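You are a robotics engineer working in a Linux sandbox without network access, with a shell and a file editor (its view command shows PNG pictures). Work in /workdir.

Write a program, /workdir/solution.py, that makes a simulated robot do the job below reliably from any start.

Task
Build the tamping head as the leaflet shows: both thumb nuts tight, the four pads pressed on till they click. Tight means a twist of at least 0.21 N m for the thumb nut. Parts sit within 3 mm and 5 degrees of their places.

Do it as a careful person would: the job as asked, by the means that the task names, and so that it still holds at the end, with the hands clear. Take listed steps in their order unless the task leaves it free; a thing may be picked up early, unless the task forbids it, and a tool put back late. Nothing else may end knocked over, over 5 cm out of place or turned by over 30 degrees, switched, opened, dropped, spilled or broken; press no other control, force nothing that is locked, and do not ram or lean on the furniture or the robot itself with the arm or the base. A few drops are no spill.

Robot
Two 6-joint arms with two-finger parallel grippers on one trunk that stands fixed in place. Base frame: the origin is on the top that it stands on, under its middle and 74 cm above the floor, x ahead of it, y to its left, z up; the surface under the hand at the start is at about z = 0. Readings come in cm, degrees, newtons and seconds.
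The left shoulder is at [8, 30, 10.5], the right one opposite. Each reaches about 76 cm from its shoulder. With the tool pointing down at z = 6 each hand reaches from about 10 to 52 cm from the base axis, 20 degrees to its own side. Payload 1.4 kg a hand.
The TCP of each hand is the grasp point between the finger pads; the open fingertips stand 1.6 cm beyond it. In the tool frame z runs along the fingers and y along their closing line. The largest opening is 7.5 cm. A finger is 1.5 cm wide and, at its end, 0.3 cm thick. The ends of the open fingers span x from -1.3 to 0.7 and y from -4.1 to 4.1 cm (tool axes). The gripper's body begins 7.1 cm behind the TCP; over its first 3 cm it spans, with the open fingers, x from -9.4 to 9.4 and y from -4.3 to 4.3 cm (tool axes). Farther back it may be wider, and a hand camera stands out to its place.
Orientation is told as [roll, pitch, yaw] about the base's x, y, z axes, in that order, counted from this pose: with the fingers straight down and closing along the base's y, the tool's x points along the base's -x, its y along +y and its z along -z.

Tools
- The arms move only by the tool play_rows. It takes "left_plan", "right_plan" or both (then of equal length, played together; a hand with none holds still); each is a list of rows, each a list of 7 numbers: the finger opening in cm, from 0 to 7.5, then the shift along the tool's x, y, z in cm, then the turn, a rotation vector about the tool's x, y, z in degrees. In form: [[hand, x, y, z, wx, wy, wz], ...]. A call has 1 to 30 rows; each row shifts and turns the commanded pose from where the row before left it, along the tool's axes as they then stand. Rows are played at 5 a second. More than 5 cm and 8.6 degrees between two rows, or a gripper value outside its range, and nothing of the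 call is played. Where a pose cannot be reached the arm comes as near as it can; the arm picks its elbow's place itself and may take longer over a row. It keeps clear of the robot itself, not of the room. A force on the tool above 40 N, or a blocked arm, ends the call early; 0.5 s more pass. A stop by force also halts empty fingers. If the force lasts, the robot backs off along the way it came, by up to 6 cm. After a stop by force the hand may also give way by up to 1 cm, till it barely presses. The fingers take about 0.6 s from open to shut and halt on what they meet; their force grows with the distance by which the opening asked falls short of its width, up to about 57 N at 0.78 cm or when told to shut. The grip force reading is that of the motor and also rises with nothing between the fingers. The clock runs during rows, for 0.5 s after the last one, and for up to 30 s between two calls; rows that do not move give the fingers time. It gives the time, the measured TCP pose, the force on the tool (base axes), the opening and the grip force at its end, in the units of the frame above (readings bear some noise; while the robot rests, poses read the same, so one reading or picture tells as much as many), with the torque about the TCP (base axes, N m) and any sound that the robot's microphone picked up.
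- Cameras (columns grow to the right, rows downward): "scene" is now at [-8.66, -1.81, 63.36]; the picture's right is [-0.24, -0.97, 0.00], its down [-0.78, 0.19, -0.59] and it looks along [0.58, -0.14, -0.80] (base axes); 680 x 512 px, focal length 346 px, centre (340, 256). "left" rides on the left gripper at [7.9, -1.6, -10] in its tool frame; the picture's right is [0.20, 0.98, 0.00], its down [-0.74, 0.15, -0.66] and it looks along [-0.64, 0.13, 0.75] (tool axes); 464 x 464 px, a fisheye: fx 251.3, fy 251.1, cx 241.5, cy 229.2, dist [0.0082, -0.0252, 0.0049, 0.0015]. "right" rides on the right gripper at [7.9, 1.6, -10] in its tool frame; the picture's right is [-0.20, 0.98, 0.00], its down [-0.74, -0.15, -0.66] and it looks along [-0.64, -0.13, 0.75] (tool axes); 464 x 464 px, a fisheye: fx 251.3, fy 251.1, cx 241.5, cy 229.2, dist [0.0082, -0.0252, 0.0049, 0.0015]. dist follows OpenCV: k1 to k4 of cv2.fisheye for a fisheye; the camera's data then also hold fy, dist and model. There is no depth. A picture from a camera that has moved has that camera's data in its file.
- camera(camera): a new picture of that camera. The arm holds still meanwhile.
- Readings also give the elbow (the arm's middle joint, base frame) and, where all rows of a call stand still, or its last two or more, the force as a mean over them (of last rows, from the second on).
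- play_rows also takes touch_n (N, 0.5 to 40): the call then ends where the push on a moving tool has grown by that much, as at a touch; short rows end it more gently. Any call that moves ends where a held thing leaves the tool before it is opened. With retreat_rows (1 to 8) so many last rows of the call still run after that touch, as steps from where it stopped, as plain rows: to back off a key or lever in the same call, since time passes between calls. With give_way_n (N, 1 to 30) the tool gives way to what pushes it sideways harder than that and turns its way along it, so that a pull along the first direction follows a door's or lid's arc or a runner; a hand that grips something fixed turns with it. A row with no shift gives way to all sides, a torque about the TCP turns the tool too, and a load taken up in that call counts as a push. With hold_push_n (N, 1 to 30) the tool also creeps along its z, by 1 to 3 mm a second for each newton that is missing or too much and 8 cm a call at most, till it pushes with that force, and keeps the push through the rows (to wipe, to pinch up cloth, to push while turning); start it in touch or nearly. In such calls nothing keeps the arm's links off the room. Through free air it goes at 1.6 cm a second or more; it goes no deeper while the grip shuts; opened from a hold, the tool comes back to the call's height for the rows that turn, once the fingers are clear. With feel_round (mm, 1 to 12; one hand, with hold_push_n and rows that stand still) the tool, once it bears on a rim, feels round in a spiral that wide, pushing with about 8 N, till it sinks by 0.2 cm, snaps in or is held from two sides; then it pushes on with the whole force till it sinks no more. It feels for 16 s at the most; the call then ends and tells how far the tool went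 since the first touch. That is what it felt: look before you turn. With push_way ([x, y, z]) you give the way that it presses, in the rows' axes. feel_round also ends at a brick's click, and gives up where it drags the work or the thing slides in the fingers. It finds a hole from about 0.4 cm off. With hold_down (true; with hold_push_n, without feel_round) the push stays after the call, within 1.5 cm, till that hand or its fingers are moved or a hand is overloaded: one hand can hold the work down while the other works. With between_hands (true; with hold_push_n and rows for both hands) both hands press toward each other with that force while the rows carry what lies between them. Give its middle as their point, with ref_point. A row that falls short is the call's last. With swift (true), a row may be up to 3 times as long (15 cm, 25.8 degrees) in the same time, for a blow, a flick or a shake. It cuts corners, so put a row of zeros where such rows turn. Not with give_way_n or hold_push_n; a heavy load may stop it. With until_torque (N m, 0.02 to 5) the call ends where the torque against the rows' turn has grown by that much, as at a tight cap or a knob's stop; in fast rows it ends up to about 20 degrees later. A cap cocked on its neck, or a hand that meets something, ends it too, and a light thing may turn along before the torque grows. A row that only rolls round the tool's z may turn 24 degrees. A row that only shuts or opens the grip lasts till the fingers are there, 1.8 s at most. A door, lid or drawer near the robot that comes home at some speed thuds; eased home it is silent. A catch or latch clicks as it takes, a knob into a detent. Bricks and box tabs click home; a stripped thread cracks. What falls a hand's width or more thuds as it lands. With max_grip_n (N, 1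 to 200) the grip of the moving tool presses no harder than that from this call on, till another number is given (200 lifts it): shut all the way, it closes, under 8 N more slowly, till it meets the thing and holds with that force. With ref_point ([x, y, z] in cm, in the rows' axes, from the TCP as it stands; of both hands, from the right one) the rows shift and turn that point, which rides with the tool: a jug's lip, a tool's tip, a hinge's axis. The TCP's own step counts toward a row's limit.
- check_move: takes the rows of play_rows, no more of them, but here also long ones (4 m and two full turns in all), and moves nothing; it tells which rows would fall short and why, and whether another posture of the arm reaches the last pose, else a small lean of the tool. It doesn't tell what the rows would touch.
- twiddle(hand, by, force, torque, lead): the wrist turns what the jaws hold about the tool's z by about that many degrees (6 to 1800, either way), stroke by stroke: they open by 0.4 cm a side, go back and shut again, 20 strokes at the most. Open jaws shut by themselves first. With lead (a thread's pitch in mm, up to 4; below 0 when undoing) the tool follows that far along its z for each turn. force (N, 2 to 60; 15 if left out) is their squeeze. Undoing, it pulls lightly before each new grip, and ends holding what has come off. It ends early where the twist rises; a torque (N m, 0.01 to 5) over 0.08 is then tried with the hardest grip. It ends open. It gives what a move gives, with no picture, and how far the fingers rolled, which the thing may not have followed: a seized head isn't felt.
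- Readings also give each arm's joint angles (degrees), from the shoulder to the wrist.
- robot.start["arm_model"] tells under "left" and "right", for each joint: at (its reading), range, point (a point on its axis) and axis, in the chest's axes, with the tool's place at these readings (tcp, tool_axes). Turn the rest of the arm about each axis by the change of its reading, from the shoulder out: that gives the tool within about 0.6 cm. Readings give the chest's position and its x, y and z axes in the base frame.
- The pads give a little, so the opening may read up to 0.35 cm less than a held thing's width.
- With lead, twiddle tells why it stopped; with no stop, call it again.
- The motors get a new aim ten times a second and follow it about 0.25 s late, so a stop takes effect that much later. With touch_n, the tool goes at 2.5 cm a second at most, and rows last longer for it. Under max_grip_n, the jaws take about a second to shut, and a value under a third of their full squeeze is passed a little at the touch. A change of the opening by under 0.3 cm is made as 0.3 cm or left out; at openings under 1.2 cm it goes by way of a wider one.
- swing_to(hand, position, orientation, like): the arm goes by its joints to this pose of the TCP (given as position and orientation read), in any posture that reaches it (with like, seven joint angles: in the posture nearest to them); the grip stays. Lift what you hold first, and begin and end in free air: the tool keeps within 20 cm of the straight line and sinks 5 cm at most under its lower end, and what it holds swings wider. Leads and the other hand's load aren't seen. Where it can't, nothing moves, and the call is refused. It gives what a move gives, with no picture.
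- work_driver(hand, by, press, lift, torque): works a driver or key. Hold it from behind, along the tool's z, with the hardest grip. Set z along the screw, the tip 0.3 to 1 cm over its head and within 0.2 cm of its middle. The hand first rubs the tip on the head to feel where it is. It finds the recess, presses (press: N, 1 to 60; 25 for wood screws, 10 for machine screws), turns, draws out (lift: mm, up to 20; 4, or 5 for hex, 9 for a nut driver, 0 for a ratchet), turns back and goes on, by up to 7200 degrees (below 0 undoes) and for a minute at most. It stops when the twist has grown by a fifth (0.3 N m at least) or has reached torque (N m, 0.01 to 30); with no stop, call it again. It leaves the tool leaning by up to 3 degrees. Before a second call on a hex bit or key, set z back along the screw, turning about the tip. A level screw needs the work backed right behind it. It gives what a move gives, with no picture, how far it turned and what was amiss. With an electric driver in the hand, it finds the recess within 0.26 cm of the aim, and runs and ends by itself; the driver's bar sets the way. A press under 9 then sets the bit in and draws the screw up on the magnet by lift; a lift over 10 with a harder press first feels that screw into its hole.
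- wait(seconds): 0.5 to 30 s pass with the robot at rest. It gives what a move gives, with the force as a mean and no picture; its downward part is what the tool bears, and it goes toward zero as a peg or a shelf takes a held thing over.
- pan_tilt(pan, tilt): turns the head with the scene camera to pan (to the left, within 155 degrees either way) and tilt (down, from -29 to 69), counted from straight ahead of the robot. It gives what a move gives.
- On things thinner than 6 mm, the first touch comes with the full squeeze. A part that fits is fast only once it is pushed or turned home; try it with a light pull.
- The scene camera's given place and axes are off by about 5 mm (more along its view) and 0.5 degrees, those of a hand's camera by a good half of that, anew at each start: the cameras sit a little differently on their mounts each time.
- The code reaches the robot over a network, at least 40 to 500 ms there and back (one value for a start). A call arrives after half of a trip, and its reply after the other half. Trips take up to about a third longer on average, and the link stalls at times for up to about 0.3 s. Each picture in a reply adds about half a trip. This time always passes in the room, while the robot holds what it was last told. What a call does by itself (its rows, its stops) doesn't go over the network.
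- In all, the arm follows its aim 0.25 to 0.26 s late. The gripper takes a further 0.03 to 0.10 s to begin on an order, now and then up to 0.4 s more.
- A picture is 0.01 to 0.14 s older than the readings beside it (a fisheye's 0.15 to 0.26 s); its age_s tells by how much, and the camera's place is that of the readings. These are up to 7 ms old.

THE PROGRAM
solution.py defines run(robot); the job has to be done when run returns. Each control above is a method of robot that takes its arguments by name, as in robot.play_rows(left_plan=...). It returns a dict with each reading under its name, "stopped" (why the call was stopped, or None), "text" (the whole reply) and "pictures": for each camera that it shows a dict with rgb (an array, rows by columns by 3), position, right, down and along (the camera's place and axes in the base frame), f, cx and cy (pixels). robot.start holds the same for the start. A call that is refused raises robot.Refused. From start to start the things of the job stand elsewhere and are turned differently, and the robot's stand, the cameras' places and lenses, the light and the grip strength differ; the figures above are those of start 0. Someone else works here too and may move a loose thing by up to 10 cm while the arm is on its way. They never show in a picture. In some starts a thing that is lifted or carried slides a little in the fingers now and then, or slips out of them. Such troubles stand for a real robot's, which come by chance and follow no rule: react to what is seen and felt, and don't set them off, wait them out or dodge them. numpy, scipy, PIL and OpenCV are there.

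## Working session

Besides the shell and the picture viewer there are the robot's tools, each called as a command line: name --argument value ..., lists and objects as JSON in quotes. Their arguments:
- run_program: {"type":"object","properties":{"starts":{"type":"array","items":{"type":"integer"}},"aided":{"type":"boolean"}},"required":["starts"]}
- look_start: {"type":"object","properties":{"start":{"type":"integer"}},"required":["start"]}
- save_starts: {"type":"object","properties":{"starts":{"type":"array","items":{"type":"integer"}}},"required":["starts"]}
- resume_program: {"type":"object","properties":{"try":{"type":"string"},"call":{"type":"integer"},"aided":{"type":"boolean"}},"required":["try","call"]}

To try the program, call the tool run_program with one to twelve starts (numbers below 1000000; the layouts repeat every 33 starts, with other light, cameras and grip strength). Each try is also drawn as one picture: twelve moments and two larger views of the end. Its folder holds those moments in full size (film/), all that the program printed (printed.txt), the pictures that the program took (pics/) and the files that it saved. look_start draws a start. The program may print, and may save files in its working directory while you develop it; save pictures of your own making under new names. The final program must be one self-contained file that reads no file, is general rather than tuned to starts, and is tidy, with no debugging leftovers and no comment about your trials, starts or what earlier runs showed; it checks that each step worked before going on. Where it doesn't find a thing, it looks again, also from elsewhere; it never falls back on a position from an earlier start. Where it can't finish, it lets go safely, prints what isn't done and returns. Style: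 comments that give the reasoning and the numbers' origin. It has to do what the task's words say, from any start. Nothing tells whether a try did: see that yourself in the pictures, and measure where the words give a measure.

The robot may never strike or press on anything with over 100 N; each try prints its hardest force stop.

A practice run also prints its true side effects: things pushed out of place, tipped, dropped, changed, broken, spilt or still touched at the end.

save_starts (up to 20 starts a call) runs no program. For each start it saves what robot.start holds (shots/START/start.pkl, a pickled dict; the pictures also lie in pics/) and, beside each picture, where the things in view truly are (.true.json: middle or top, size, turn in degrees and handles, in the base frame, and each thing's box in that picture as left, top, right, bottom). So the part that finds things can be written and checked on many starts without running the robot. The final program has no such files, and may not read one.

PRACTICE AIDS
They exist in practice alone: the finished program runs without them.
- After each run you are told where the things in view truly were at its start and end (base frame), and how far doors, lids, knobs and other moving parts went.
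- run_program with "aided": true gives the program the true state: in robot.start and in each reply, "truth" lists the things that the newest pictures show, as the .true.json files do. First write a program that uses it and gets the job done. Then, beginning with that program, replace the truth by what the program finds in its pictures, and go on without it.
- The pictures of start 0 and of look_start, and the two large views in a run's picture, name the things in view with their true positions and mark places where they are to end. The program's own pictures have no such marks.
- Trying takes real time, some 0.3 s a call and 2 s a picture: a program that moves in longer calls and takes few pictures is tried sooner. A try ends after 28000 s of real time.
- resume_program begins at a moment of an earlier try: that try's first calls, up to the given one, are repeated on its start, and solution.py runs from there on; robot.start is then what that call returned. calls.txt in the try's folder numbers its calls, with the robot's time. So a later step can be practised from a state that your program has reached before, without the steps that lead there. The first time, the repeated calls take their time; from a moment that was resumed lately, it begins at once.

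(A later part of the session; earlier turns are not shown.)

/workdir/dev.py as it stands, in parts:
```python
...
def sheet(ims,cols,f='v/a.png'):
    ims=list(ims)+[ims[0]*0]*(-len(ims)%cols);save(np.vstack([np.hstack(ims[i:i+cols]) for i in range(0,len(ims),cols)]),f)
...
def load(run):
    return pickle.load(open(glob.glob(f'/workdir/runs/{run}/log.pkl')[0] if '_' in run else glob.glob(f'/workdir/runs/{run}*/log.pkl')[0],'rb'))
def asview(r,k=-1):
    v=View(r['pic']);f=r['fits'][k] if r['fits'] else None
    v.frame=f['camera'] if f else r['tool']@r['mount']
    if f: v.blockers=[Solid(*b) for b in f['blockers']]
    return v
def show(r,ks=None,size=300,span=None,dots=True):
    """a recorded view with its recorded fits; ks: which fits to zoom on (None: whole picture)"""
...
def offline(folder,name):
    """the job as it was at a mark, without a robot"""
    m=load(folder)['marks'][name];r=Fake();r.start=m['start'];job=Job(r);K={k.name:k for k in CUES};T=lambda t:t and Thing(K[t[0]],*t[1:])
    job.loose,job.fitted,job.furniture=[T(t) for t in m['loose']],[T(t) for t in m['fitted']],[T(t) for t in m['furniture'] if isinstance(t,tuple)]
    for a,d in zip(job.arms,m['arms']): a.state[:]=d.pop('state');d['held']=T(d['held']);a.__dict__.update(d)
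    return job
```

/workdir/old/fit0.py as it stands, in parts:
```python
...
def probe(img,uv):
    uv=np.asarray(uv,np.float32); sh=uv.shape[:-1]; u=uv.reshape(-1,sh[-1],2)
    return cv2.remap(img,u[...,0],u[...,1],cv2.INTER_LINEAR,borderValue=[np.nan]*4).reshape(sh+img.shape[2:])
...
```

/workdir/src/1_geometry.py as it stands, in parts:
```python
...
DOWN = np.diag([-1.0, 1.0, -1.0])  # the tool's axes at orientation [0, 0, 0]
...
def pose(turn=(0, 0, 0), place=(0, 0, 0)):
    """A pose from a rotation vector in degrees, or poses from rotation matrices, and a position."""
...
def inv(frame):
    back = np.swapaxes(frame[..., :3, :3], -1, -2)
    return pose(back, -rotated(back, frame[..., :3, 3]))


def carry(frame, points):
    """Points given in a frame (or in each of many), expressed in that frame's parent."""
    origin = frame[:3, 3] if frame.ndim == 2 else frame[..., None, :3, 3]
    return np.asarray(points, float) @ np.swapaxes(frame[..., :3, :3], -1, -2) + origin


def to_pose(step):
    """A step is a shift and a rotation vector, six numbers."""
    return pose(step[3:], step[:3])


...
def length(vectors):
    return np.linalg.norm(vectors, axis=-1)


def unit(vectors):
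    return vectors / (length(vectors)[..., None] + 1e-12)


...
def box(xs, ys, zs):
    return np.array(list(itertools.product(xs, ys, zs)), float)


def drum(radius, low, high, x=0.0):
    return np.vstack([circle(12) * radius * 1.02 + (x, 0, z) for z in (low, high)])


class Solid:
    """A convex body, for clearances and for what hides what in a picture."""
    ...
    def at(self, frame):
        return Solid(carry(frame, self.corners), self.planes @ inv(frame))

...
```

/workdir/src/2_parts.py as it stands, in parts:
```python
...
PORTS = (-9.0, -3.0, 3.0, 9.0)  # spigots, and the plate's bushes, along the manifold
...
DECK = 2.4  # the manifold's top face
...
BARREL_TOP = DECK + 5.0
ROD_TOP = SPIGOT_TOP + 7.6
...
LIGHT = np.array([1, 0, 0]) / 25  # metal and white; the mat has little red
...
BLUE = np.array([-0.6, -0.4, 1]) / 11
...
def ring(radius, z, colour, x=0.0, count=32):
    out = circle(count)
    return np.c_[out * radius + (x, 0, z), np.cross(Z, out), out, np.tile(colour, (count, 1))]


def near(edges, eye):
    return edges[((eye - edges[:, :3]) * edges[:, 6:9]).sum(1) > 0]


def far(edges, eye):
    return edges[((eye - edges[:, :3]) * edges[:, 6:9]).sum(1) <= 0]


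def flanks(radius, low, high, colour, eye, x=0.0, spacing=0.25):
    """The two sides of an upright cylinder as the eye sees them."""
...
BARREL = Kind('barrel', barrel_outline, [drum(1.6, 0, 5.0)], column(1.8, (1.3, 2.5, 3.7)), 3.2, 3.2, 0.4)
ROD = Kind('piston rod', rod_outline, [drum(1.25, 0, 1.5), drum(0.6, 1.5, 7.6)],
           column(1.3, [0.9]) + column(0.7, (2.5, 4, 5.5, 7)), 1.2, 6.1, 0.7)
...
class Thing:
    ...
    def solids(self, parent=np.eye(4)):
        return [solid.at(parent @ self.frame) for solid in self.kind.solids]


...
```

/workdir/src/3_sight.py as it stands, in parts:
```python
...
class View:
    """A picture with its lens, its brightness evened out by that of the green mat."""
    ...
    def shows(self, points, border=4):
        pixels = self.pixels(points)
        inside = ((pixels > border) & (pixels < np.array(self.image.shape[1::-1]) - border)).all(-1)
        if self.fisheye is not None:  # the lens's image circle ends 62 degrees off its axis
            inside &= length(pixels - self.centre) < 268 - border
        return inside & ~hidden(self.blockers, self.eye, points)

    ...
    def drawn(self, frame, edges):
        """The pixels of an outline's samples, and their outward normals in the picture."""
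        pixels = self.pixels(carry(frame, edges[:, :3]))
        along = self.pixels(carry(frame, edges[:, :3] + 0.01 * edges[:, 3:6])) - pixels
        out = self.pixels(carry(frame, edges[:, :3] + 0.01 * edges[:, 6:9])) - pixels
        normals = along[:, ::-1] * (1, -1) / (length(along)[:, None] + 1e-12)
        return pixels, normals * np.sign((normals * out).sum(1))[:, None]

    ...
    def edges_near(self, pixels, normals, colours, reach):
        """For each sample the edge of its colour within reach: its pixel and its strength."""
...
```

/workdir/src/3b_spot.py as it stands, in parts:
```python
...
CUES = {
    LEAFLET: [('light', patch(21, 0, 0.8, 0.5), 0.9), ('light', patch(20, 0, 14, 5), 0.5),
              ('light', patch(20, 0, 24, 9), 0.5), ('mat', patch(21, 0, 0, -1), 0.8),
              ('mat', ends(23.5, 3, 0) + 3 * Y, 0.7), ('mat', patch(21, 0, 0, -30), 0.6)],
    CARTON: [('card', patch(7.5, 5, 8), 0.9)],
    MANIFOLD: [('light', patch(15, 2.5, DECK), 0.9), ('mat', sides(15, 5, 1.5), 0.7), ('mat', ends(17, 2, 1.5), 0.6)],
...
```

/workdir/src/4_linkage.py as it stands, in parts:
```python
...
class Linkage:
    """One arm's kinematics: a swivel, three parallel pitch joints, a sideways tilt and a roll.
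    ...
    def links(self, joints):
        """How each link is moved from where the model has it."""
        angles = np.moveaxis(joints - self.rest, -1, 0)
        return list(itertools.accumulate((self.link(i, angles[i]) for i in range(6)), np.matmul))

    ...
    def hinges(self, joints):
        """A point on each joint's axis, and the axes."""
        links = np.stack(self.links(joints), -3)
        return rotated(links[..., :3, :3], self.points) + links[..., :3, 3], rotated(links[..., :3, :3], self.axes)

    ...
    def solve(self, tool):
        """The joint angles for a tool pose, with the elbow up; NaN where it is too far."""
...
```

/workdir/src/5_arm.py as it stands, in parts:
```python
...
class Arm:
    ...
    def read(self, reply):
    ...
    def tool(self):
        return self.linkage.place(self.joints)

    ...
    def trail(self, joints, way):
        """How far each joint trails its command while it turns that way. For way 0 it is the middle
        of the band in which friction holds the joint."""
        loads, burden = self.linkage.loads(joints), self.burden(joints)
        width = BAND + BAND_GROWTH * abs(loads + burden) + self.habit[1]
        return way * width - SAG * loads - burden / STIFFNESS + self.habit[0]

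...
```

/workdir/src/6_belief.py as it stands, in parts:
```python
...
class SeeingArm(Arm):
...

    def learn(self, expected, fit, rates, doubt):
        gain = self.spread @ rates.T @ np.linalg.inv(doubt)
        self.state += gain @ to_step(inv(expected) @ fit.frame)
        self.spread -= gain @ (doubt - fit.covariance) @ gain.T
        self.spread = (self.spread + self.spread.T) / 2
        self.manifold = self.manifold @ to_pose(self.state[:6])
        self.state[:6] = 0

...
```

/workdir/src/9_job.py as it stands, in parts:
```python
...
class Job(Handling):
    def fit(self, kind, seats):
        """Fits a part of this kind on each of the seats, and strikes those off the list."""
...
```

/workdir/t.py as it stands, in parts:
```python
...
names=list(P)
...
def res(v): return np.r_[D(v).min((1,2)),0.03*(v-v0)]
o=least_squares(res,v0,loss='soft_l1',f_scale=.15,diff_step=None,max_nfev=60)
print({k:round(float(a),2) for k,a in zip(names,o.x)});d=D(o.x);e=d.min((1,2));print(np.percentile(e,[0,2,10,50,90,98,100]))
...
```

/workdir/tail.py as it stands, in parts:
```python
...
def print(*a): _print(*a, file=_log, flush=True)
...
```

```bash
cd /workdir && python - <<'E'
s=open('t.py').read()
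s=s.replace("o=least_squares(res,v0,loss='soft_l1',f_scale=.15,diff_step=None,max_nfev=60)","""w=np.full(len(v0),2.5)
for k,a in dict(r0=.6,x0=.5,bx=1,by=.8,bc=1,tr=.6,tx=1.,tz=.1,slope=.08,tyk=.25,fo=.01,rop=.01,rc=1.,mr=1,kr=2,k2=1.5,e2=1.5,ft=.3,fy=.3).items(): w[names.index(k)]=a
o=least_squares(res,v0,loss='soft_l1',f_scale=.15,bounds=(v0-w,v0+w),max_nfev=40)""")
open('t.py','w').write(s)
E
time python t.py
```

```text
{'r0': 5.48, 'x0': -0.21, 'h0': 6.31, 'bx': 3.02, 'by': 2.26, 'bc': 0.02, 'bh': 10.39, 'tx': -0.68, 'tz': 11.32, 'slope': -0.35, 'tr': 2.01, 'ty': -0.0, 'rx0': -9.42, 'rx1': 0.45, 'ry': 6.39, 'rz0': -5.89, 'rz1': -7.0, 'rc': 1.33, 'ft': 0.74, 'fo': 0.99, 'mr': 3.0, 'wr': 3.0, 'wx': 4.0, 'wz': -17.0, 'rop': 0.01, 'fy': 0.08, 'ka': 2.14, 'kr': 3.78, 'kb': -0.0, 'k2': 3.0, 'ke': -0.0, 'e2': 3.0, 'sx0': -8.12, 'sx1': -1.08, 'sy': 3.67, 'sz': -13.07, 'tyk': 0.96, 'cz': -0.23, 'cx': 0.57}
[-1.12 -0.61 -0.3   0.    0.28  0.48  0.79]
fin foot 220 [-0.73 -0.2   0.    0.18  0.47]
fin block 47 [-0.31 -0.2  -0.04  0.09  0.52]
fin tube 50 [-0.28 -0.11  0.02  0.18  0.41]
rail foot 7 [-0.47 -0.42 -0.03  0.15  0.28]
rail block 33 [-0.64 -0.23  0.07  0.52  0.79]
rail tube 146 [-1.12 -0.3  -0.02  0.3   0.75]
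cam foot 2 [0.59 0.6  0.67 0.74 0.75]
cam block 3 [-0.17 -0.09  0.21  0.32  0.34]
cam tube 65 [-0.55 -0.36 -0.02  0.27  0.69]
body block 1 [-0. -0. -0. -0. -0.]
body tube 1 [-0. -0. -0. -0. -0.]
j5 tube 53 [-0.9  -0.55  0.01  0.32  0.46]
real	1m5.128s
user	1m0.679s
sys	0m7.525s
```

```bash
cd /workdir && cat > t.py <<'E'
from dev import *
from scipy.optimize import least_squares
B,F,st=pickle.load(open('probe.pkl','rb'))
T=np.array([b[1] for b in B]);sg=np.array([1 if b[0]=='right' else -1 for b in B])
K={h:Linkage(st,h) for h in('left','right')}
H=[K[b[0]].hinges(b[3]) for b in B];HP=np.array([h[0] for h in H]);HA=np.array([h[1] for h in H]);W=np.array([carry(K[b[0]].links(b[3])[4],K[b[0]].wrist) for b in B])
out=unit(HP[:,4]-W)
P=dict(r0=(5.5,.6),x0=(-.2,.5),h0=(6.3,1),bx=(3,1),by=(2.3,.8),bc=(0,1),bh=(10.4,2),tx=(-.7,1),slope=(-.35,.05),tr=(2,.6),
 t1=(.3,.3),t2=(.8,.5),t3=(1.3,.8),t4=(2.,1),t5=(2.6,1),b5=(-7.5,2),b3=(-4,1),fr=(.7,.5),fr5=(.5,1),
 sx0=(-9.4,1.5),sx1=(.4,2.5),sy=(4.3,2.5),sz0=(-7.1,1),sz1=(-10.1,2),sr=(1,.9),rc=(1.3,1),cx=(8.4,1),cz=(-10.2,1),ka=(6,3),kr=(3.5,1.5))
names=list(P)
def sdbox(d): return length(np.maximum(d,0))+np.minimum(d.max(-1),0)
def mast(p,X_):
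    x,y,z=np.moveaxis(X_,-1,0)
    d0=sdbox(np.stack([np.hypot(x-p['x0'],y)-p['r0']+1,z-p['h0']+1],-1))-1
    d1=sdbox(np.stack([abs(x-p['bc'])-p['bx']+1,abs(y)-p['by']+1,z-p['bh']+1],-1))-1
    u=unit(np.array([p['slope'],0,1]));v=X_-(p['tx'],0,11.3);d2=length(v-np.maximum(v@u,0)[...,None]*u)-p['tr']
    return np.stack([d0,d1,d2],-1)
g=np.linspace(0,1,9);E=np.array([q for q in box(g,g,[0,.5,1]) if ((q[:2]==0)|(q[:2]==1)).any()])
def hand(p):
    zs=np.linspace(-7,1.6,14);kz=[-7,-5,-3,-1,1.6]
    th=np.interp(zs,kz,[p['t5'],p['t4'],p['t3'],p['t2'],p['t1']]);bk=np.interp(zs,[-7,-3,1.6],[p['b5'],p['b3'],-.4]);fr=np.interp(zs,[-7,1.6],[p['fr5'],p['fr']])
    f=np.array([(x,s*(3.75+t),z) for z,b,t_,f_ in zip(zs,bk,th,fr) for s in(1,-1) for x in np.linspace(b,f_,5) for t in (0,t_)])
    r=p['sr'];bd=E*(p['sx1']-p['sx0']-2*r,2*p['sy']-2*r,p['sz1']-p['sz0']+2*r)+(p['sx0']+r,-p['sy']+r,p['sz0']-r)
    c=np.tile([p['cx'],1.6,p['cz']],(len(T),1,1));c[...,1]*=sg[:,None]
    return [(carry(T,f),0),(carry(T,bd),r),(carry(T,c),p['rc']),((W+out*p['ka'])[:,None],p['kr'])]
def D(v):
    p=dict(zip(names,v));return np.stack([mast(p,h).min(1)-r for h,r in hand(p)],1)
v0,w=np.array(list(P.values()),float).T
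o=least_squares(lambda v:np.r_[D(v).min((1,2)),0.1*(v-v0)],v0,loss='soft_l1',f_scale=.15,bounds=(v0-w,v0+w),max_nfev=30)
print({k:round(float(a),2) for k,a in zip(names,o.x)});d=D(o.x);e=d.min((1,2));print(np.percentile(e,[0,2,10,50,90,98,100]))
k=d.reshape(len(d),-1).argmin(1)
for i in np.unique(k): print(['fin','body','cam','j5'][i//3],['foot','block','tube'][i%3],(k==i).sum(),np.percentile(e[k==i],[0,10,50,90,100]))
E
time python t.py
```

```text
{'r0': 5.57, 'x0': -0.12, 'h0': 6.36, 'bx': 3.16, 'by': 2.29, 'bc': 0.03, 'bh': 10.46, 'tx': -0.65, 'slope': -0.35, 'tr': 2.22, 't1': 0.12, 't2': 0.55, 't3': 1.14, 't4': 1.89, 't5': 2.41, 'b5': -9.25, 'b3': -4.72, 'fr': 0.53, 'fr5': 0.47, 'sx0': -9.33, 'sx1': 0.27, 'sy': 6.31, 'sz0': -6.1, 'sz1': -8.1, 'sr': 0.15, 'rc': 1.35, 'cx': 8.51, 'cz': -11.02, 'ka': 6.26, 'kr': 3.67}
[-1.07 -0.62 -0.26 -0.    0.25  0.49  0.89]
fin foot 223 [-0.7  -0.2   0.01  0.15  0.45]
fin block 52 [-0.2  -0.14 -0.04  0.2   0.69]
fin tube 48 [-0.24 -0.15  0.    0.17  0.31]
body foot 6 [-0.3  -0.26 -0.08  0.18  0.36]
body block 29 [-0.66 -0.44  0.09  0.43  0.79]
body tube 150 [-1.07 -0.33 -0.01  0.35  0.76]
cam block 3 [0.05 0.13 0.45 0.8  0.89]
cam tube 64 [-0.58 -0.35 -0.01  0.27  0.65]
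j5 tube 53 [-1.02 -0.57  0.01  0.32  0.37]
real	0m30.356s
user	0m28.529s
sys	0m4.063s
```

```bash
cd /workdir
cat > t.py <<'E'
from dev import *
ims=[]
for s in (3,21):
    L=load('030_start%d'%s)
    for n,p in L['scenes'][:6]:
        ims.append(cv2.resize(np.asarray(p['rgb']),(453,341),interpolation=cv2.INTER_AREA))
sheet(ims,3)
E
python t.py
```

```text
(no output)
```

View /workdir/v/a.png

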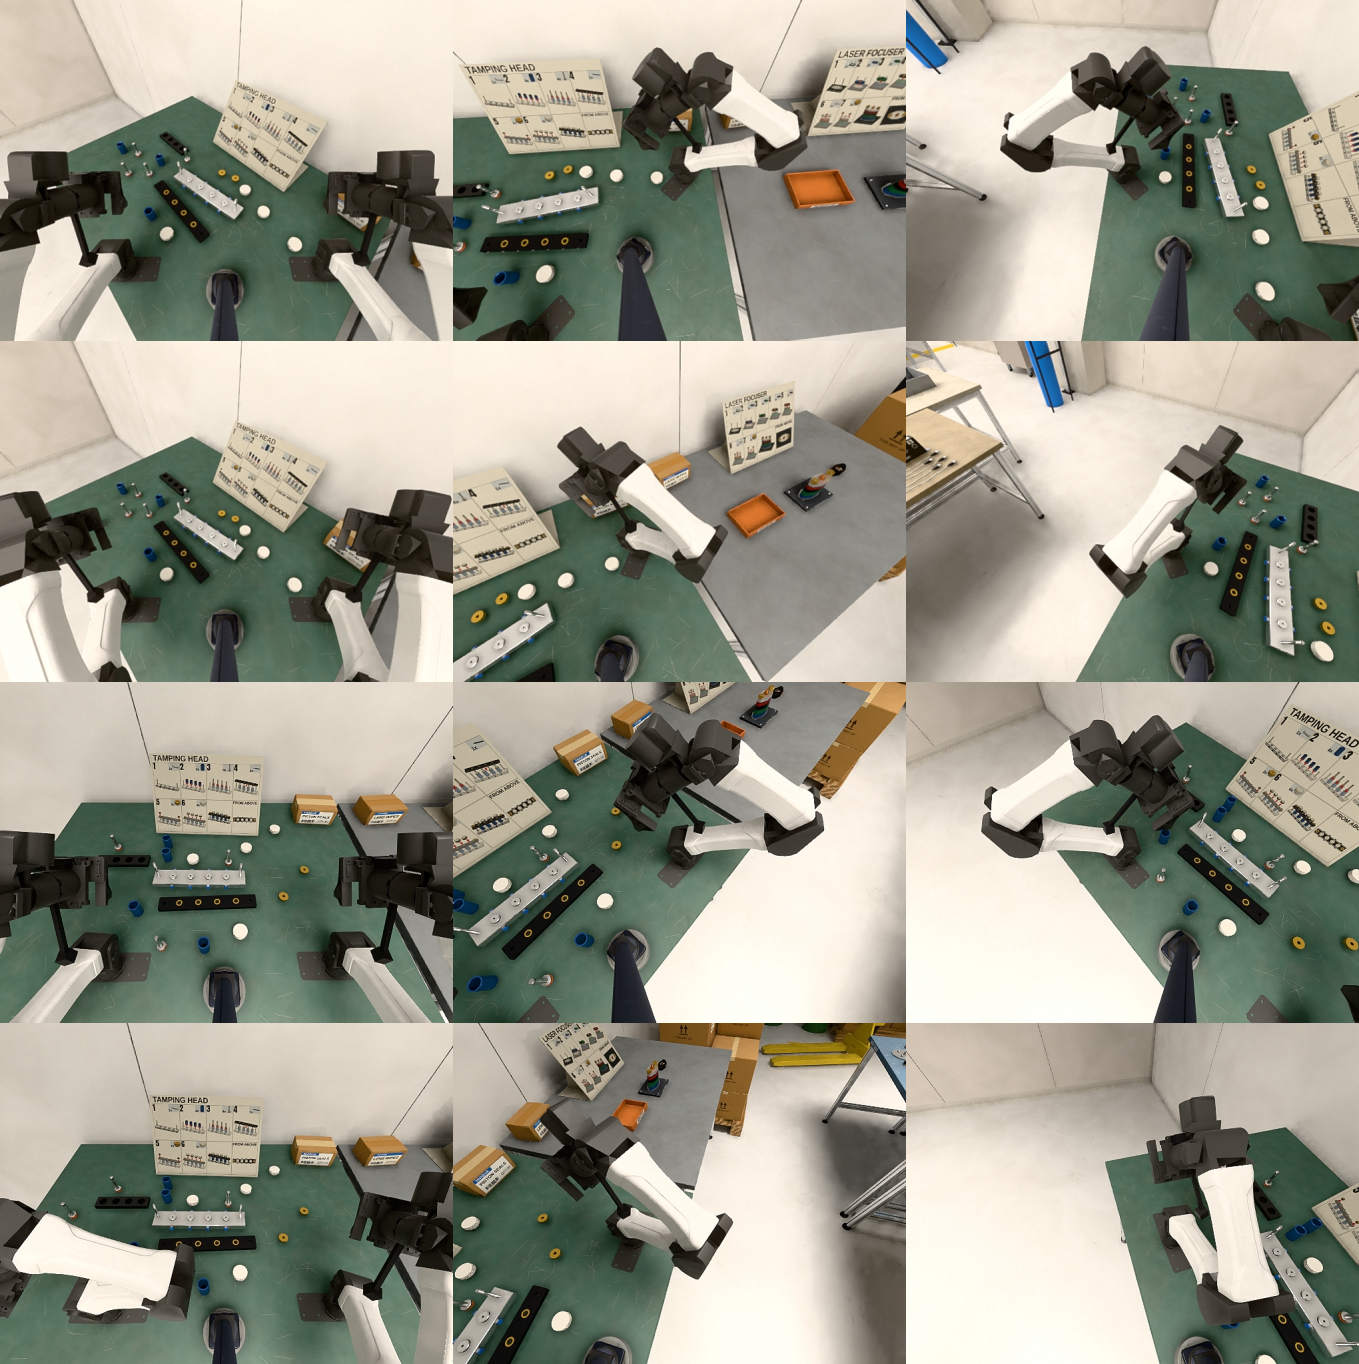

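```bash
cd /workdir && awk '/plan guide/{p=1} p' runs/030_start6/log.txt | grep -v "^Trying\|File\|\^\^\^$\|~~~" | cut -c1-130 | head -70
```

```text
plan guide plate 0.8 right [12.17 -7.86] 20 0
  picked [-0.11 -0.3  -0.17  0.89 -0.62 -0.  ] 4.37 307
  held [-0.06 -0.05  0.01  0.18  0.7  -0.35] 0.91 260
  held [ 0.01  0.   -0.01  0.21 -0.02  0.  ] 0.89 259
  work [-0.02  0.03  0.05  0.11 -0.08  0.11] 0.54 109
  held [-0.   -0.01 -0.01  0.06  0.06  0.  ] 0.95 275
  work None 0.00 0
  dip True [0. 0.] [0.27 0.33] z -0.08 [-0.43 -0.11  0.04] 317
  dip True [0. 0.] [0.33 0.34] z -0.72 [-0.43  0.29 -0.05] 322
  sink [ 0.03 -0.02  2.47 -0.64 -0.43 -0.23]
  sink [ 0.03 -0.02  2.48 -0.63 -0.53 -0.23]
MARK trouble324 call 324
  held [-0.02  0.    0.02 -0.04  0.55  0.06] 0.98 284
  sink [-0.07 -0.08  0.23  0.15  0.2  -0.37]
  sink [-0.06 -0.08  0.21  0.16  0.19 -0.21]
  sink [-0.06 -0.08  0.22  0.14  0.19 -0.22]
plan guide plate 0.9 left [16.05  3.88] 20 0
  picked [-0.05 -0.04 -0.19 -0.56  0.08 -0.02] 4.37 352
  held [-0.04  0.02  0.01 -0.04  0.43  0.13] 0.95 275
  held [-0.01  0.   -0.01  0.01  0.06 -0.01] 0.95 275
  work [ 0.19  0.22 -0.14  0.12 -0.14 -0.2 ] 0.57 121
  held [ 0.04 -0.01  0.03 -0.02 -0.01  0.02] 0.91 263
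  work None 0.00 0
  dip True [0. 0.] [ 0.25 -0.07] z 0.02 [-0.42 -0.2   0.  ] 361
  dip True [-0.03  0.  ] [ 0.   -0.63] z 0.25 [ 0.14  1.44 -0.36] 365
  dip True [-0.03  0.  ] [-0.08 -0.18] z 0.22 [ 0.05  1.51 -0.37] 373
  dip True [0.   0.06] [ 0.42 -0.3 ] z 0.29 [-0.34  1.15 -0.17] 378
  held [-0.   -0.   -0.   -0.02 -0.53 -0.03] 0.91 264
  work [ 0.   -0.01  0.   -0.02  0.01 -0.15] 0.94 44
  dip True [0.   0.06] [-0.2   0.48] z 0.05 [0.26 0.41 0.35] 383
  dip True [0.   0.06] [-0.19  0.4 ] z 0.07 [0.4  0.62 0.09] 387
  dip True [0.   0.06] [-0.18  0.15] z 0.06 [ 0.03  0.72 -0.22] 393
  dip True [0.03 0.03] [ 0.07 -0.38] z -0.03 [-0.36  1.49 -0.46] 400
  held [ 0.    0.    0.   -0.02 -0.31  0.01] 0.95 276
  work None 0.00 0
  dip True [0.03 0.03] [0.04 0.16] z 0.20 [ 0.06  0.47 -0.2 ] 410
  dip True [ 0.03 -0.03] [ 0.08 -0.  ] z 0.24 [0.48 0.66 0.02] 414
  dip True [-0.15 -0.03] [0.01 0.01] z 0.23 [-0.42  0.43  0.08] 419
  dip True [-0.21 -0.03] [-0.22  0.05] z 0.24 [-0.17  0.54  0.02] 425
TROUBLE a guide plate does not go in 426 = self.enter(arm, self.bring(arm, seat))
MARK trouble426 call 426
  held [ 0.01  0.    0.01 -0.02 -0.1   0.  ] 0.99 288
  sink [-0.09 -0.15  0.19 -0.11  0.24  0.11]
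  sink [-0.12 -0.12  0.18 -0.21  0.14  0.05]
  sink [-0.11 -0.12  0.18 -0.21  0.14  0.05]
plan guide plate 2.6 left [18.1   7.91] 30 0
  picked [ 0.13  0.03 -0.01 -0.08  0.13  0.05] 4.37 449
  held [0.02 0.01 0.04 0.11 0.06 0.09] 0.95 278
  held [-0.01 -0.   -0.01  0.12  0.03 -0.  ] 0.89 261
  work [-0.12 -0.01  0.03 -0.03  0.15 -0.12] 0.71 127
  held [ 0.    0.01 -0.01  0.04 -0.09 -0.02] 0.90 264
  work None 0.00 0
  dip True [0. 0.] [0.02 0.02] z -0.93 [ 0.48 -0.79  0.09] 458
  sink [-0.04  0.04  1.16 -0.28 -0.   -0.06]
  sink [-0.15  0.05  0.05  0.24  0.24 -0.21]
  inspect True [-0.09  0.01  0.01  0.56  0.03 -0.05] 0.98 177
MARK ate0 call 464
plan thumb nut 5.0 right [ 46.9 -20.9] 0 0
  picked [-0.06 -0.05  0.2   0.47  0.06 -0.03] 2.81 479
  held [-0.04 -0.04 -0.02  1.37  0.24  0.04] 1.00 37
  held [-0.02 -0.   -0.04  0.83  0.14  0.02] 1.00 38
  work [-0.07 -0.02 -0.01  0.01 -0.01 -0.2 ] 0.58 112
  held [-0.01  0.05  0.04  0.42  0.08 -0.  ] 0.97 37
  work [-0.03 -0.02  0.02  0.03 -0.04 -0.24] 0.66 125
  dip True [0. 0.] [0.03 0.06] z -0.65 [0.25 1.04 0.34] 487
  inspect True [ 0.07  0.02  0.05  0.79 -0.04  0.01] 0.89 50
MARK nut1 call 491
MARK trouble491 call 491
MARK trouble491 call 491
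MARK trouble491 call 491
```

```bash
cd /workdir && cat > t.py <<'E'
from dev import *
L=load('030_start6')
def go(mk,h,lo,hi):
    job=offline('030_start6',mk);a=job.arms[h=='right'];K=a.linkage;C=None
    rd=lambda r:pose(Rotation.from_euler('xyz',r[h+'_orientation'],degrees=True).as_matrix()@DOWN,r[h+'_position'])
    for n,k,kw,r in L['calls']:
        if k=='swing_to' and kw['hand']==h: C=pose(Rotation.from_euler('xyz',kw['orientation'],degrees=True).as_matrix()@DOWN,kw['position'])
        if k!='play_rows' or h+'_plan' not in kw: continue
        for row in kw[h+'_plan']: C=C@to_pose(np.array(row[1:]))
        q0=a.reading;a.reading=K.solve(rd(r));a.command=K.solve(C)
        if lo<=n<=hi:
            p=a.tool@a.held.frame;mid=a.trail(a.reading,0);w=a.trail(a.reading,1)-mid
            print(n,len(kw[h+'_plan']),p[:3,3]-a.manifold[:3,3]-(0,0,ROD_TOP),'dq',a.reading-q0,'band',((a.command-a.reading-mid)/w).round(1),np.array(r[h+'_contact_force']))
    print(a.reading,w,mid,a.habit)
go('trouble324','right',310,324);go('trouble426','left',356,378)
E
python t.py
```

```text
310 30 [ 4.62 -0.75  3.93] dq [-35.9   48.78 -81.57  34.86 -10.42 -34.25] band [-0.5  0.8 -1.   1.5 -1.1 -1.1] [-8.8 -4.6 -8.9]
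311 7 [ 5.28 -0.23  1.63] dq [ 0.01  5.31 -3.66  1.4  -0.05 -0.2 ] band [-0.5  0.9 -0.4  0.9 -1.  -0.6] [-3.6 -1.3 -3.6]
313 12 [-0.01  0.14  0.75] dq [  5.27 -13.86  23.86 -12.4    1.21   4.58] band [ 0.9 -1.2  1.1 -0.7  1.   1.1] [ 4.5  2.5 -2.7]
315 6 [-0.06  0.03  0.63] dq [0.01 0.   0.18 0.05 0.23 0.22] band [ 0.9 -0.1 -0.1  1.2  1.1  1.2] [-0.6 -0.6 -5.6]
316 11 [ 0.17  0.27 -0.02] dq [ 0.02  1.52 -0.63 -0.14 -0.03  0.01] band [0.8 1.4 0.8 0.1 1.2 1.1] [-0.4 -2.1 -0.8]
317 9 [ 0.23  0.33 -0.03] dq [ 0.04  0.12 -0.14 -0.06  0.09  0.06] band [0.7 1.7 0.2 0.1 1.  1. ] [-3.6 -3.5 -1.2]
318 10 [0.23 0.31 1.12] dq [-0.01 -1.74 -0.03  0.    0.04 -0.01] band [ 0.8 -0.9  0.1  0.3  0.9  1.1] [ 5.1  4.4 -2.7]
319 6 [-0.24 -0.09  0.76] dq [ 0.06 -0.55  1.46  0.05  0.05 -0.02] band [ 0.6 -1.   0.8  0.9  1.2  1.1] [ 2.3  1.9 -4. ]
320 6 [-0.09 -0.13  0.74] dq [-0.01  0.12 -0.12 -0.08  0.38  0.08] band [ 0.7 -0.1  0.1 -0.8  1.   0.9] [ 0.3 -0.5 -3.2]
321 12 [ 0.22  0.31 -0.09] dq [ 0.    1.63 -0.34 -0.82 -0.34 -0.01] band [0.7 1.4 0.4 1.2 1.7 0.9] [-3.6 -3.5 -2. ]
322 9 [ 0.29  0.34 -0.68] dq [ 0.05  0.84  0.   -0.17  0.19  0.06] band [ 0.6  1.2 -0.   0.1  1.3  0.7] [-0.9 -1.9  0. ]
323 8 [ 0.32  0.36 -0.74] dq [-0.5  -0.68  1.31 -1.25 -0.53 -0.01] band [-1.1  1.6  2.7 -3.  -1.4 -1.7] [0.9 1.6 6.1]
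324 7 [ 0.32  0.37 -0.73] dq [-0.03 -0.07  0.09 -0.09 -0.08 -0.01] band [-1.1  1.5  2.7 -3.  -1.3 -1.7] [1.3 2.3 8.5]
[22.05 16.67 79.07 83.44 93.82 74.93] [0.48 1.46 0.91 0.64 0.53 0.33] [-0.07 -1.23 -0.99 -1.09 -0.27 -0.06] [[-0.07  0.32  0.01  0.27  0.06  0.  ]
 [ 0.18 -0.11 -0.2   0.01 -0.04 -0.12]]
356 9 [ 5.56 -0.51  1.56] dq [-0.02  9.11 -6.6   2.02 -0.05 -0.05] band [-0.8  0.7 -0.3  3.1 -1.2 -1.1] [ 2.1 -2.6 -1.2]
358 13 [-0.09  0.11  0.77] dq [  4.56 -18.28  32.6  -15.61   1.06   4.29] band [ 0.7 -1.1  1.2 -1.3  0.7  1.2] [ 6.5 -3.4 -0.6]
360 13 [ 0.06 -0.08  0.09] dq [ 0.03  1.42 -0.52 -0.07 -0.03 -0.03] band [0.6 1.6 0.8 0.  0.8 1.2] [-4.7  2.9 -0.7]
361 10 [ 0.11  0.04 -0.14] dq [ 0.03  0.45 -0.26  0.32  0.37  0.06] band [ 0.5  1.6  0.5 -0.7 -0.   1.1] [-6.   4.9 -3.2]
362 9 [0.16 0.07 0.75] dq [-0.04 -1.2  -0.25  0.16  0.02 -0.03] band [ 0.6 -1.2  0.5  0.1 -0.1  1.2] [ 2.1 -1.9 -5.3]
363 6 [-0.27  0.1   0.85] dq [ 0.04 -1.03  1.41 -0.52 -0.67  0.2 ] band [ 0.5 -1.   1.2 -1.3 -1.3  1. ] [ 4.3 -3.1 -2.9]
364 13 [-0.27 -0.49  0.13] dq [ 0.05  1.66 -0.72 -0.27 -0.99 -0.04] band [0.3 1.5 1.  0.5 0.8 1.1] [-4.4  3.7 -2.6]
365 10 [-0.14 -0.53  0.09] dq [-0.01  0.4  -0.53  0.21  0.07 -0.04] band [ 0.4  1.7  0.8 -0.3  0.7  1.2] [-5.8  5.3 -2.8]
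366 9 [-0.07 -0.48  0.69] dq [-0.02 -0.8  -0.24  0.13  0.1   0.07] band [ 0.5 -1.2  0.5  0.1  0.4  1. ] [ 1.4 -0.7 -5.1]
367 6 [-0.36  0.31  0.75] dq [ 0.04 -1.64  2.24 -0.24  1.42 -0.41] band [ 0.3 -1.1  1.1 -1.4  0.6 -1. ] [ 2.6 -2.7 -2.8]
368 6 [-0.36  0.31  0.73] dq [-0.   -0.04  0.11 -0.09  0.03  0.09] band [ 0.4 -0.1  0.1  0.3  1.3  1.4] [ 1.8 -1.5 -3. ]
369 6 [-0.24  0.48  0.7 ] dq [ 0.    0.06 -0.06  0.07  0.65  0.42] band [ 0.4 -0.2  0.3 -0.1  0.6  0.9] [-2.3  2.5 -6.6]
370 6 [-0.3   0.4   0.71] dq [ 0.05 -0.05  0.06 -0.08 -0.22 -0.2 ] band [ 0.2 -0.1  0.1  0.3 -1.7 -1.4] [-1.   2.5 -5.6]
371 6 [-0.31  0.34  0.73] dq [-0.61  0.06 -0.06  0.04 -1.14 -0.44] band [-1.  -0.2  0.3  0.  -1.  -1. ] [-3.9  2.2 -7.5]
372 12 [-0.27 -0.03  0.09] dq [-0.09  1.32 -0.36 -0.27 -0.85 -0.08] band [-0.7  1.6  0.6  0.5  0.8 -0.8] [-5.4  4.5 -3.5]
373 10 [-0.22 -0.07  0.06] dq [-0.01  0.    0.07 -0.21 -0.01  0.03] band [-0.7  1.9  0.1  0.6  0.9 -0.9] [-3.2  2.2  0.1]
374 9 [-0.15  0.    0.86] dq [-0.06 -1.04 -0.31  0.26  0.11  0.  ] band [-0.5 -1.1  0.6 -0.2  0.6 -0.9] [ 0.8 -0.4 -5.4]
375 6 [-0.37  0.56  0.74] dq [-0.03  0.02  0.03  1.2   0.82 -0.07] band [-0.4 -0.2  0.2  0.8  1.1 -0.7] [ 0.4 -1.  -4.5]
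376 6 [-0.22  0.56  0.75] dq [ 0.08  0.06 -0.12 -0.13  0.44  0.12] band [-0.6 -0.2  0.3 -1.6  0.6  1.1] [-0.5  0.2 -5.4]
377 13 [0.01 0.05 0.17] dq [-0.06  1.61 -0.88 -0.35 -0.72  0.04] band [-0.5  1.5  1.2  0.5  2.1  0.9] [-2.   2.2 -0.7]
378 11 [ 0.28 -0.19  0.13] dq [-0.03  0.48 -0.63 -0.26 -0.06  0.  ] band [-0.4  1.7  0.9  0.5  2.2  0.9] [-2.7  2.  -1. ]
[-25.88 -59.77 121.12  73.66  88.89  -1.11] [0.33 1.5  0.9  0.5  0.51 0.39] [-0.03 -1.41 -1.12 -0.75 -0.35 -0.06] [[-0.03  0.21 -0.13  0.55  0.24 -0.02]
 [ 0.03 -0.14 -0.2  -0.12 -0.07 -0.06]]
```

```bash
cd /workdir
cat > t.py <<'E'
from dev import *
L=load('030_start6');V={r['n']:r for r in L['views']}
ims=[]
for n in (312,357,359,454):
    r=V.get(n) or V[min(V,key=lambda k:abs(k-n))];print(r['n'],[(f['name'],round(f['share'],2),f['count']) for f in r['fits']]);ims.append(show(r,None,620)[20:470])
sheet(ims,2)
E
python t.py
```

```text
312 [('plate_outline', np.float64(0.89), np.int64(259)), ('outline', np.float64(0.54), np.int64(109))]
357 [('plate_outline', np.float64(0.95), np.int64(275)), ('outline', np.float64(0.57), np.int64(121))]
359 [('plate_outline', np.float64(0.91), np.int64(263)), ('outline', 0.0, 0), ('outline', 0.0, 0)]
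454 [('plate_outline', np.float64(0.89), np.int64(261)), ('outline', np.float64(0.71), np.int64(127))]
```

View /workdir/v/a.png

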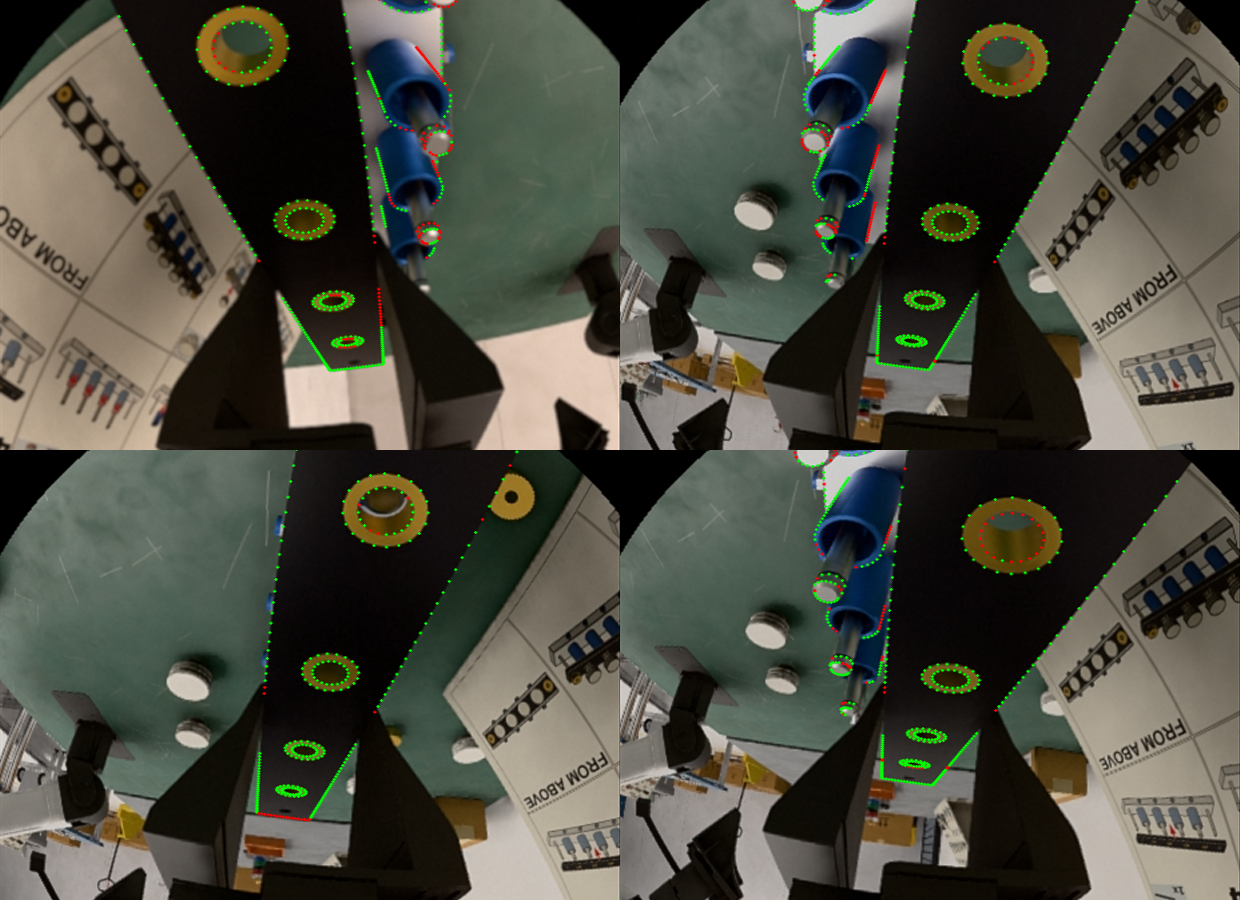

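```bash
cd /workdir && cat > t.py <<'E'
from dev import *
L=load('030_start6');V={r['n']:r for r in L['views']}
ims=[]
for n in (312,357,454):
    ims.append(show(V[n],[1],450,190))
for n in (312,357,454):
    ims.append(show(V[n],[1],450,190,False))
sheet(ims,3)
E
python t.py
```

```text
(no output)
```

View /workdir/v/a.png

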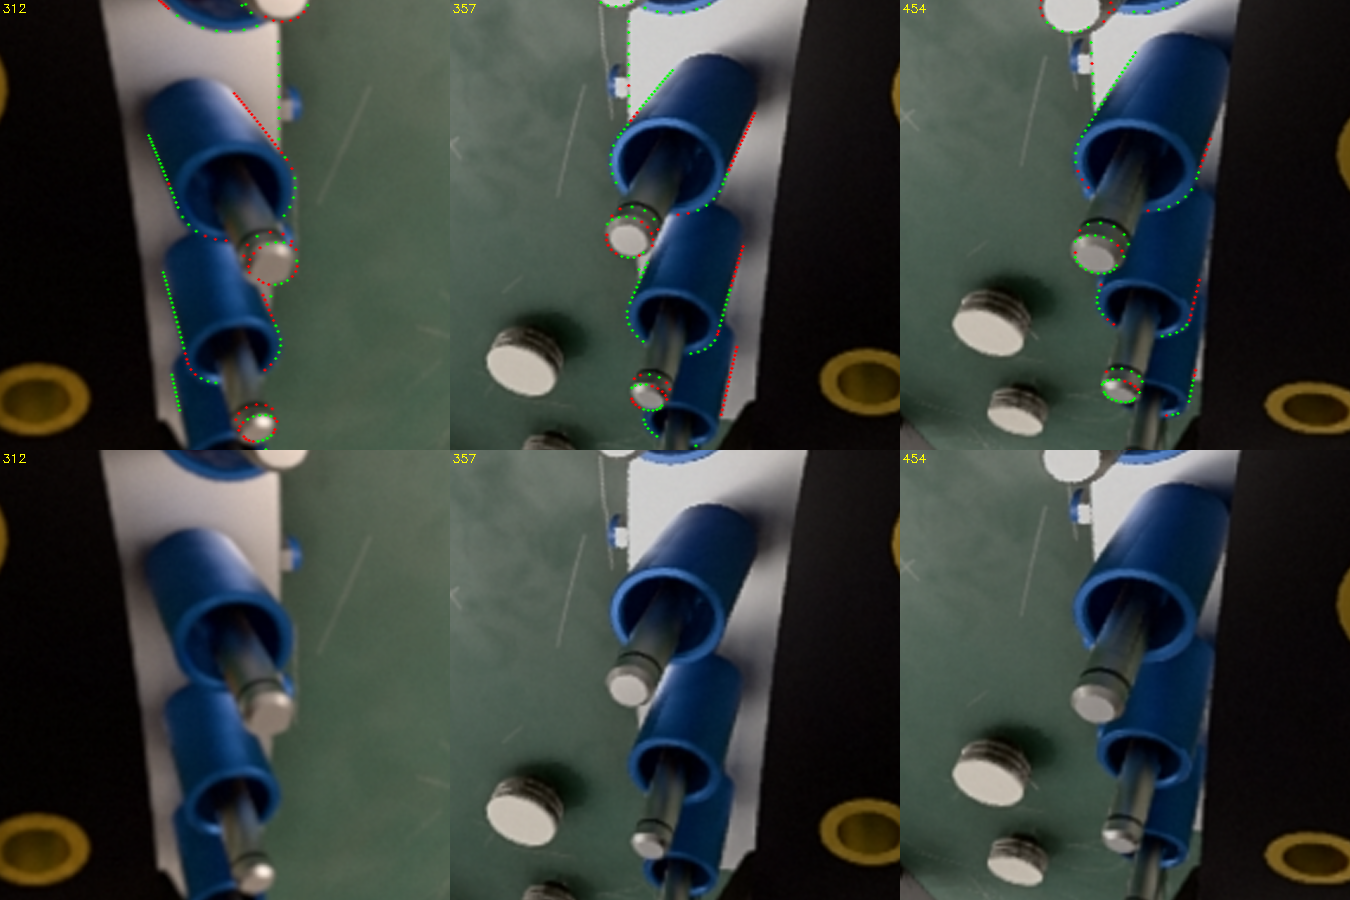

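```bash
cd /workdir && cat > t.py <<'E'
from dev import *
R=[]
K={k.name:k for k in CUES}
for s in (0,1,3,5,6,10,17):
    L=load('030_start%d'%s);M=sorted(L['marks'].values(),key=lambda m:m['n'])
    for r in L['views']:
        fs=[f for f in r['fits'] if f['name']=='outline']
        if not fs: continue
        m=[m for m in M if m['n']<=r['n']]
        if not m or not m[-1]['fitted']: continue
        fitted=[Thing(K[t[0]],t[1]) for t in m[-1]['fitted']];f=fs[-1]
        v=View(r['pic']);v.frame=f['camera'];b0=[Solid(*b) for b in f['blockers']]
        v.blockers=b0+[so for t in fitted for so in t.solids(f['frame'])]
        if r['held'] is None: v.blockers+=[Solid(drum(1.7,DECK,BARREL_TOP,x)).at(f['frame']) for x in PORTS if abs(carry(inv(f['frame']),r['tool'][:3,3])[0]-x)<2]
        g=v.fit(f['expected'],manifold_outline,f['spread'],f['frame'],(3,2,2))
        if g.share<.8 or g.count<50: continue
        for t in fitted:
            fr=g.frame@t.frame;eye=carry(inv(fr),v.eye);v.blockers=b0+[so for o in fitted if o is not t for so in o.solids(g.frame)]
            if t.kind is BARREL: C=dict(rim=far(ring(1.58,4.95,BLUE),eye),foot=near(ring(1.58,0,BLUE),eye),flank=flanks(1.58,0,4.95,BLUE,eye))
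            elif t.kind is ROD: C=dict(tipnear=near(ring(0.59, 7.45, LIGHT, count=20), eye),tipfar=far(ring(0.48, 7.6, LIGHT, count=20), eye),groove=near(ring(0.59, 7.06, LIGHT, count=12), eye),facenear=near(ring(0.45, 7.6, LIGHT, count=20), eye))
            else: continue
            for name,e in C.items():
                e=e[v.shows(carry(fr,e[:,:3]))]
                if len(e)<4: continue
                p,n=v.drawn(fr,e);q,st=v.edges_near(p,n,e[:,9:],3);d=length(carry(fr,e[:,:3])-v.eye)
                ok=st>1;R.append((name,ok.mean(),np.median(((q-p)*n).sum(1)[ok]) if ok.sum()>2 else np.nan,d.mean(),s,r['side']=='right'))
for name in dict.fromkeys(r[0] for r in R):
    A=np.array([r[1:] for r in R if r[0]==name],float)
    print(name,len(A),'found %.2f'%A[:,0].mean(),*['| d%d-%d n%d px %.2f sd %.2f'%(lo,hi,k.sum(),np.nanmedian(A[k,1]),np.nanstd(A[k,1])) for lo,hi in((8,14),(14,18),(18,23),(23,40)) if (k:=(A[:,2]>lo)&(A[:,2]<hi)).sum()>3])
E
python t.py; grep -h inspect runs/030_start{3,5,10}/log.txt | head -22
```

```text
rim 254 found 0.95 | d8-14 n24 px 1.23 sd 0.60 | d14-18 n53 px 0.87 sd 0.62 | d18-23 n107 px 0.74 sd 0.68 | d23-40 n69 px 0.71 sd 0.38
foot 253 found 1.00 | d8-14 n9 px -1.22 sd 0.52 | d14-18 n21 px -0.84 sd 0.44 | d18-23 n104 px -0.93 sd 0.38 | d23-40 n119 px -0.91 sd 0.26
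flank 258 found 0.97 | d8-14 n20 px -0.66 sd 0.65 | d14-18 n34 px -0.92 sd 0.53 | d18-23 n116 px -0.91 sd 0.61 | d23-40 n87 px -0.97 sd 0.55
tipnear 76 found 0.96 | d8-14 n11 px -0.42 sd 0.55 | d14-18 n34 px -0.71 sd 0.74 | d18-23 n11 px 0.74 sd 0.49 | d23-40 n20 px 0.55 sd 0.35
tipfar 76 found 0.96 | d8-14 n9 px 0.35 sd 0.50 | d14-18 n33 px 0.50 sd 0.78 | d18-23 n11 px -0.78 sd 0.84 | d23-40 n23 px -0.30 sd 0.57
groove 76 found 0.72 | d8-14 n10 px -0.65 sd 0.43 | d14-18 n33 px -1.21 sd 0.82 | d18-23 n13 px -1.42 sd 1.26 | d23-40 n20 px -2.35 sd 1.02
facenear 76 found 0.72 | d8-14 n12 px 1.07 sd 0.97 | d14-18 n33 px 1.79 sd 0.71 | d18-23 n11 px 1.94 sd 0.70 | d23-40 n20 px 2.50 sd 0.26
  inspect True [ 0.05 -0.14 -0.1   2.52  0.42 -0.01] 0.99 69
  inspect True [-0.19 -0.15 -0.12  0.96  1.12 -0.06] 1.00 56
  inspect True [-0.16  0.03 -0.07  0.93 -0.35 -0.01] 1.00 50
  inspect True [-0.16 -0.17 -0.09  0.69  0.93 -0.05] 1.00 56
  inspect True [-0.21 -0.18 -0.21  0.57  0.69 -0.06] 0.96 54
  inspect True [-0.27 -0.15 -0.2   0.72  0.31 -0.03] 0.98 55
  inspect True [-0.19 -0.02 -0.08  0.45  0.17 -0.01] 1.00 52
  inspect True [-0.02  0.02  0.08 -0.41 -0.35  0.  ] 0.81 21
  inspect True [-0.01  0.03  0.08 -0.52 -0.22 -0.  ] 0.69 18
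  inspect True [ 0.03 -0.05 -0.    0.48  0.4  -0.  ] 0.80 20
  inspect True [-0.   -0.01  0.    0.04 -0.03 -0.  ] 0.92 24
  inspect True [ 0.08 -0.06 -0.13  1.75  0.48  0.05] 0.97 68
  inspect True [-0.21 -0.19 -0.25  0.92  0.7  -0.07] 0.98 55
  inspect True [-0.25 -0.15 -0.32  1.26  0.82 -0.01] 0.89 50
  inspect True [ 0.17 -0.11 -0.21  0.12 -0.91  0.03] 0.93 52
  inspect True [ 0.01  0.01  0.03 -0.06  0.19 -0.  ] 0.77 20
  inspect True [ 0.02 -0.02  0.05 -0.07  0.38 -0.  ] 0.77 20
  inspect True [-0.01 -0.    0.01 -0.   -0.05  0.  ] 0.92 24
  inspect True [-0.02 -0.    0.04 -0.08 -0.23  0.  ] 0.96 25
```

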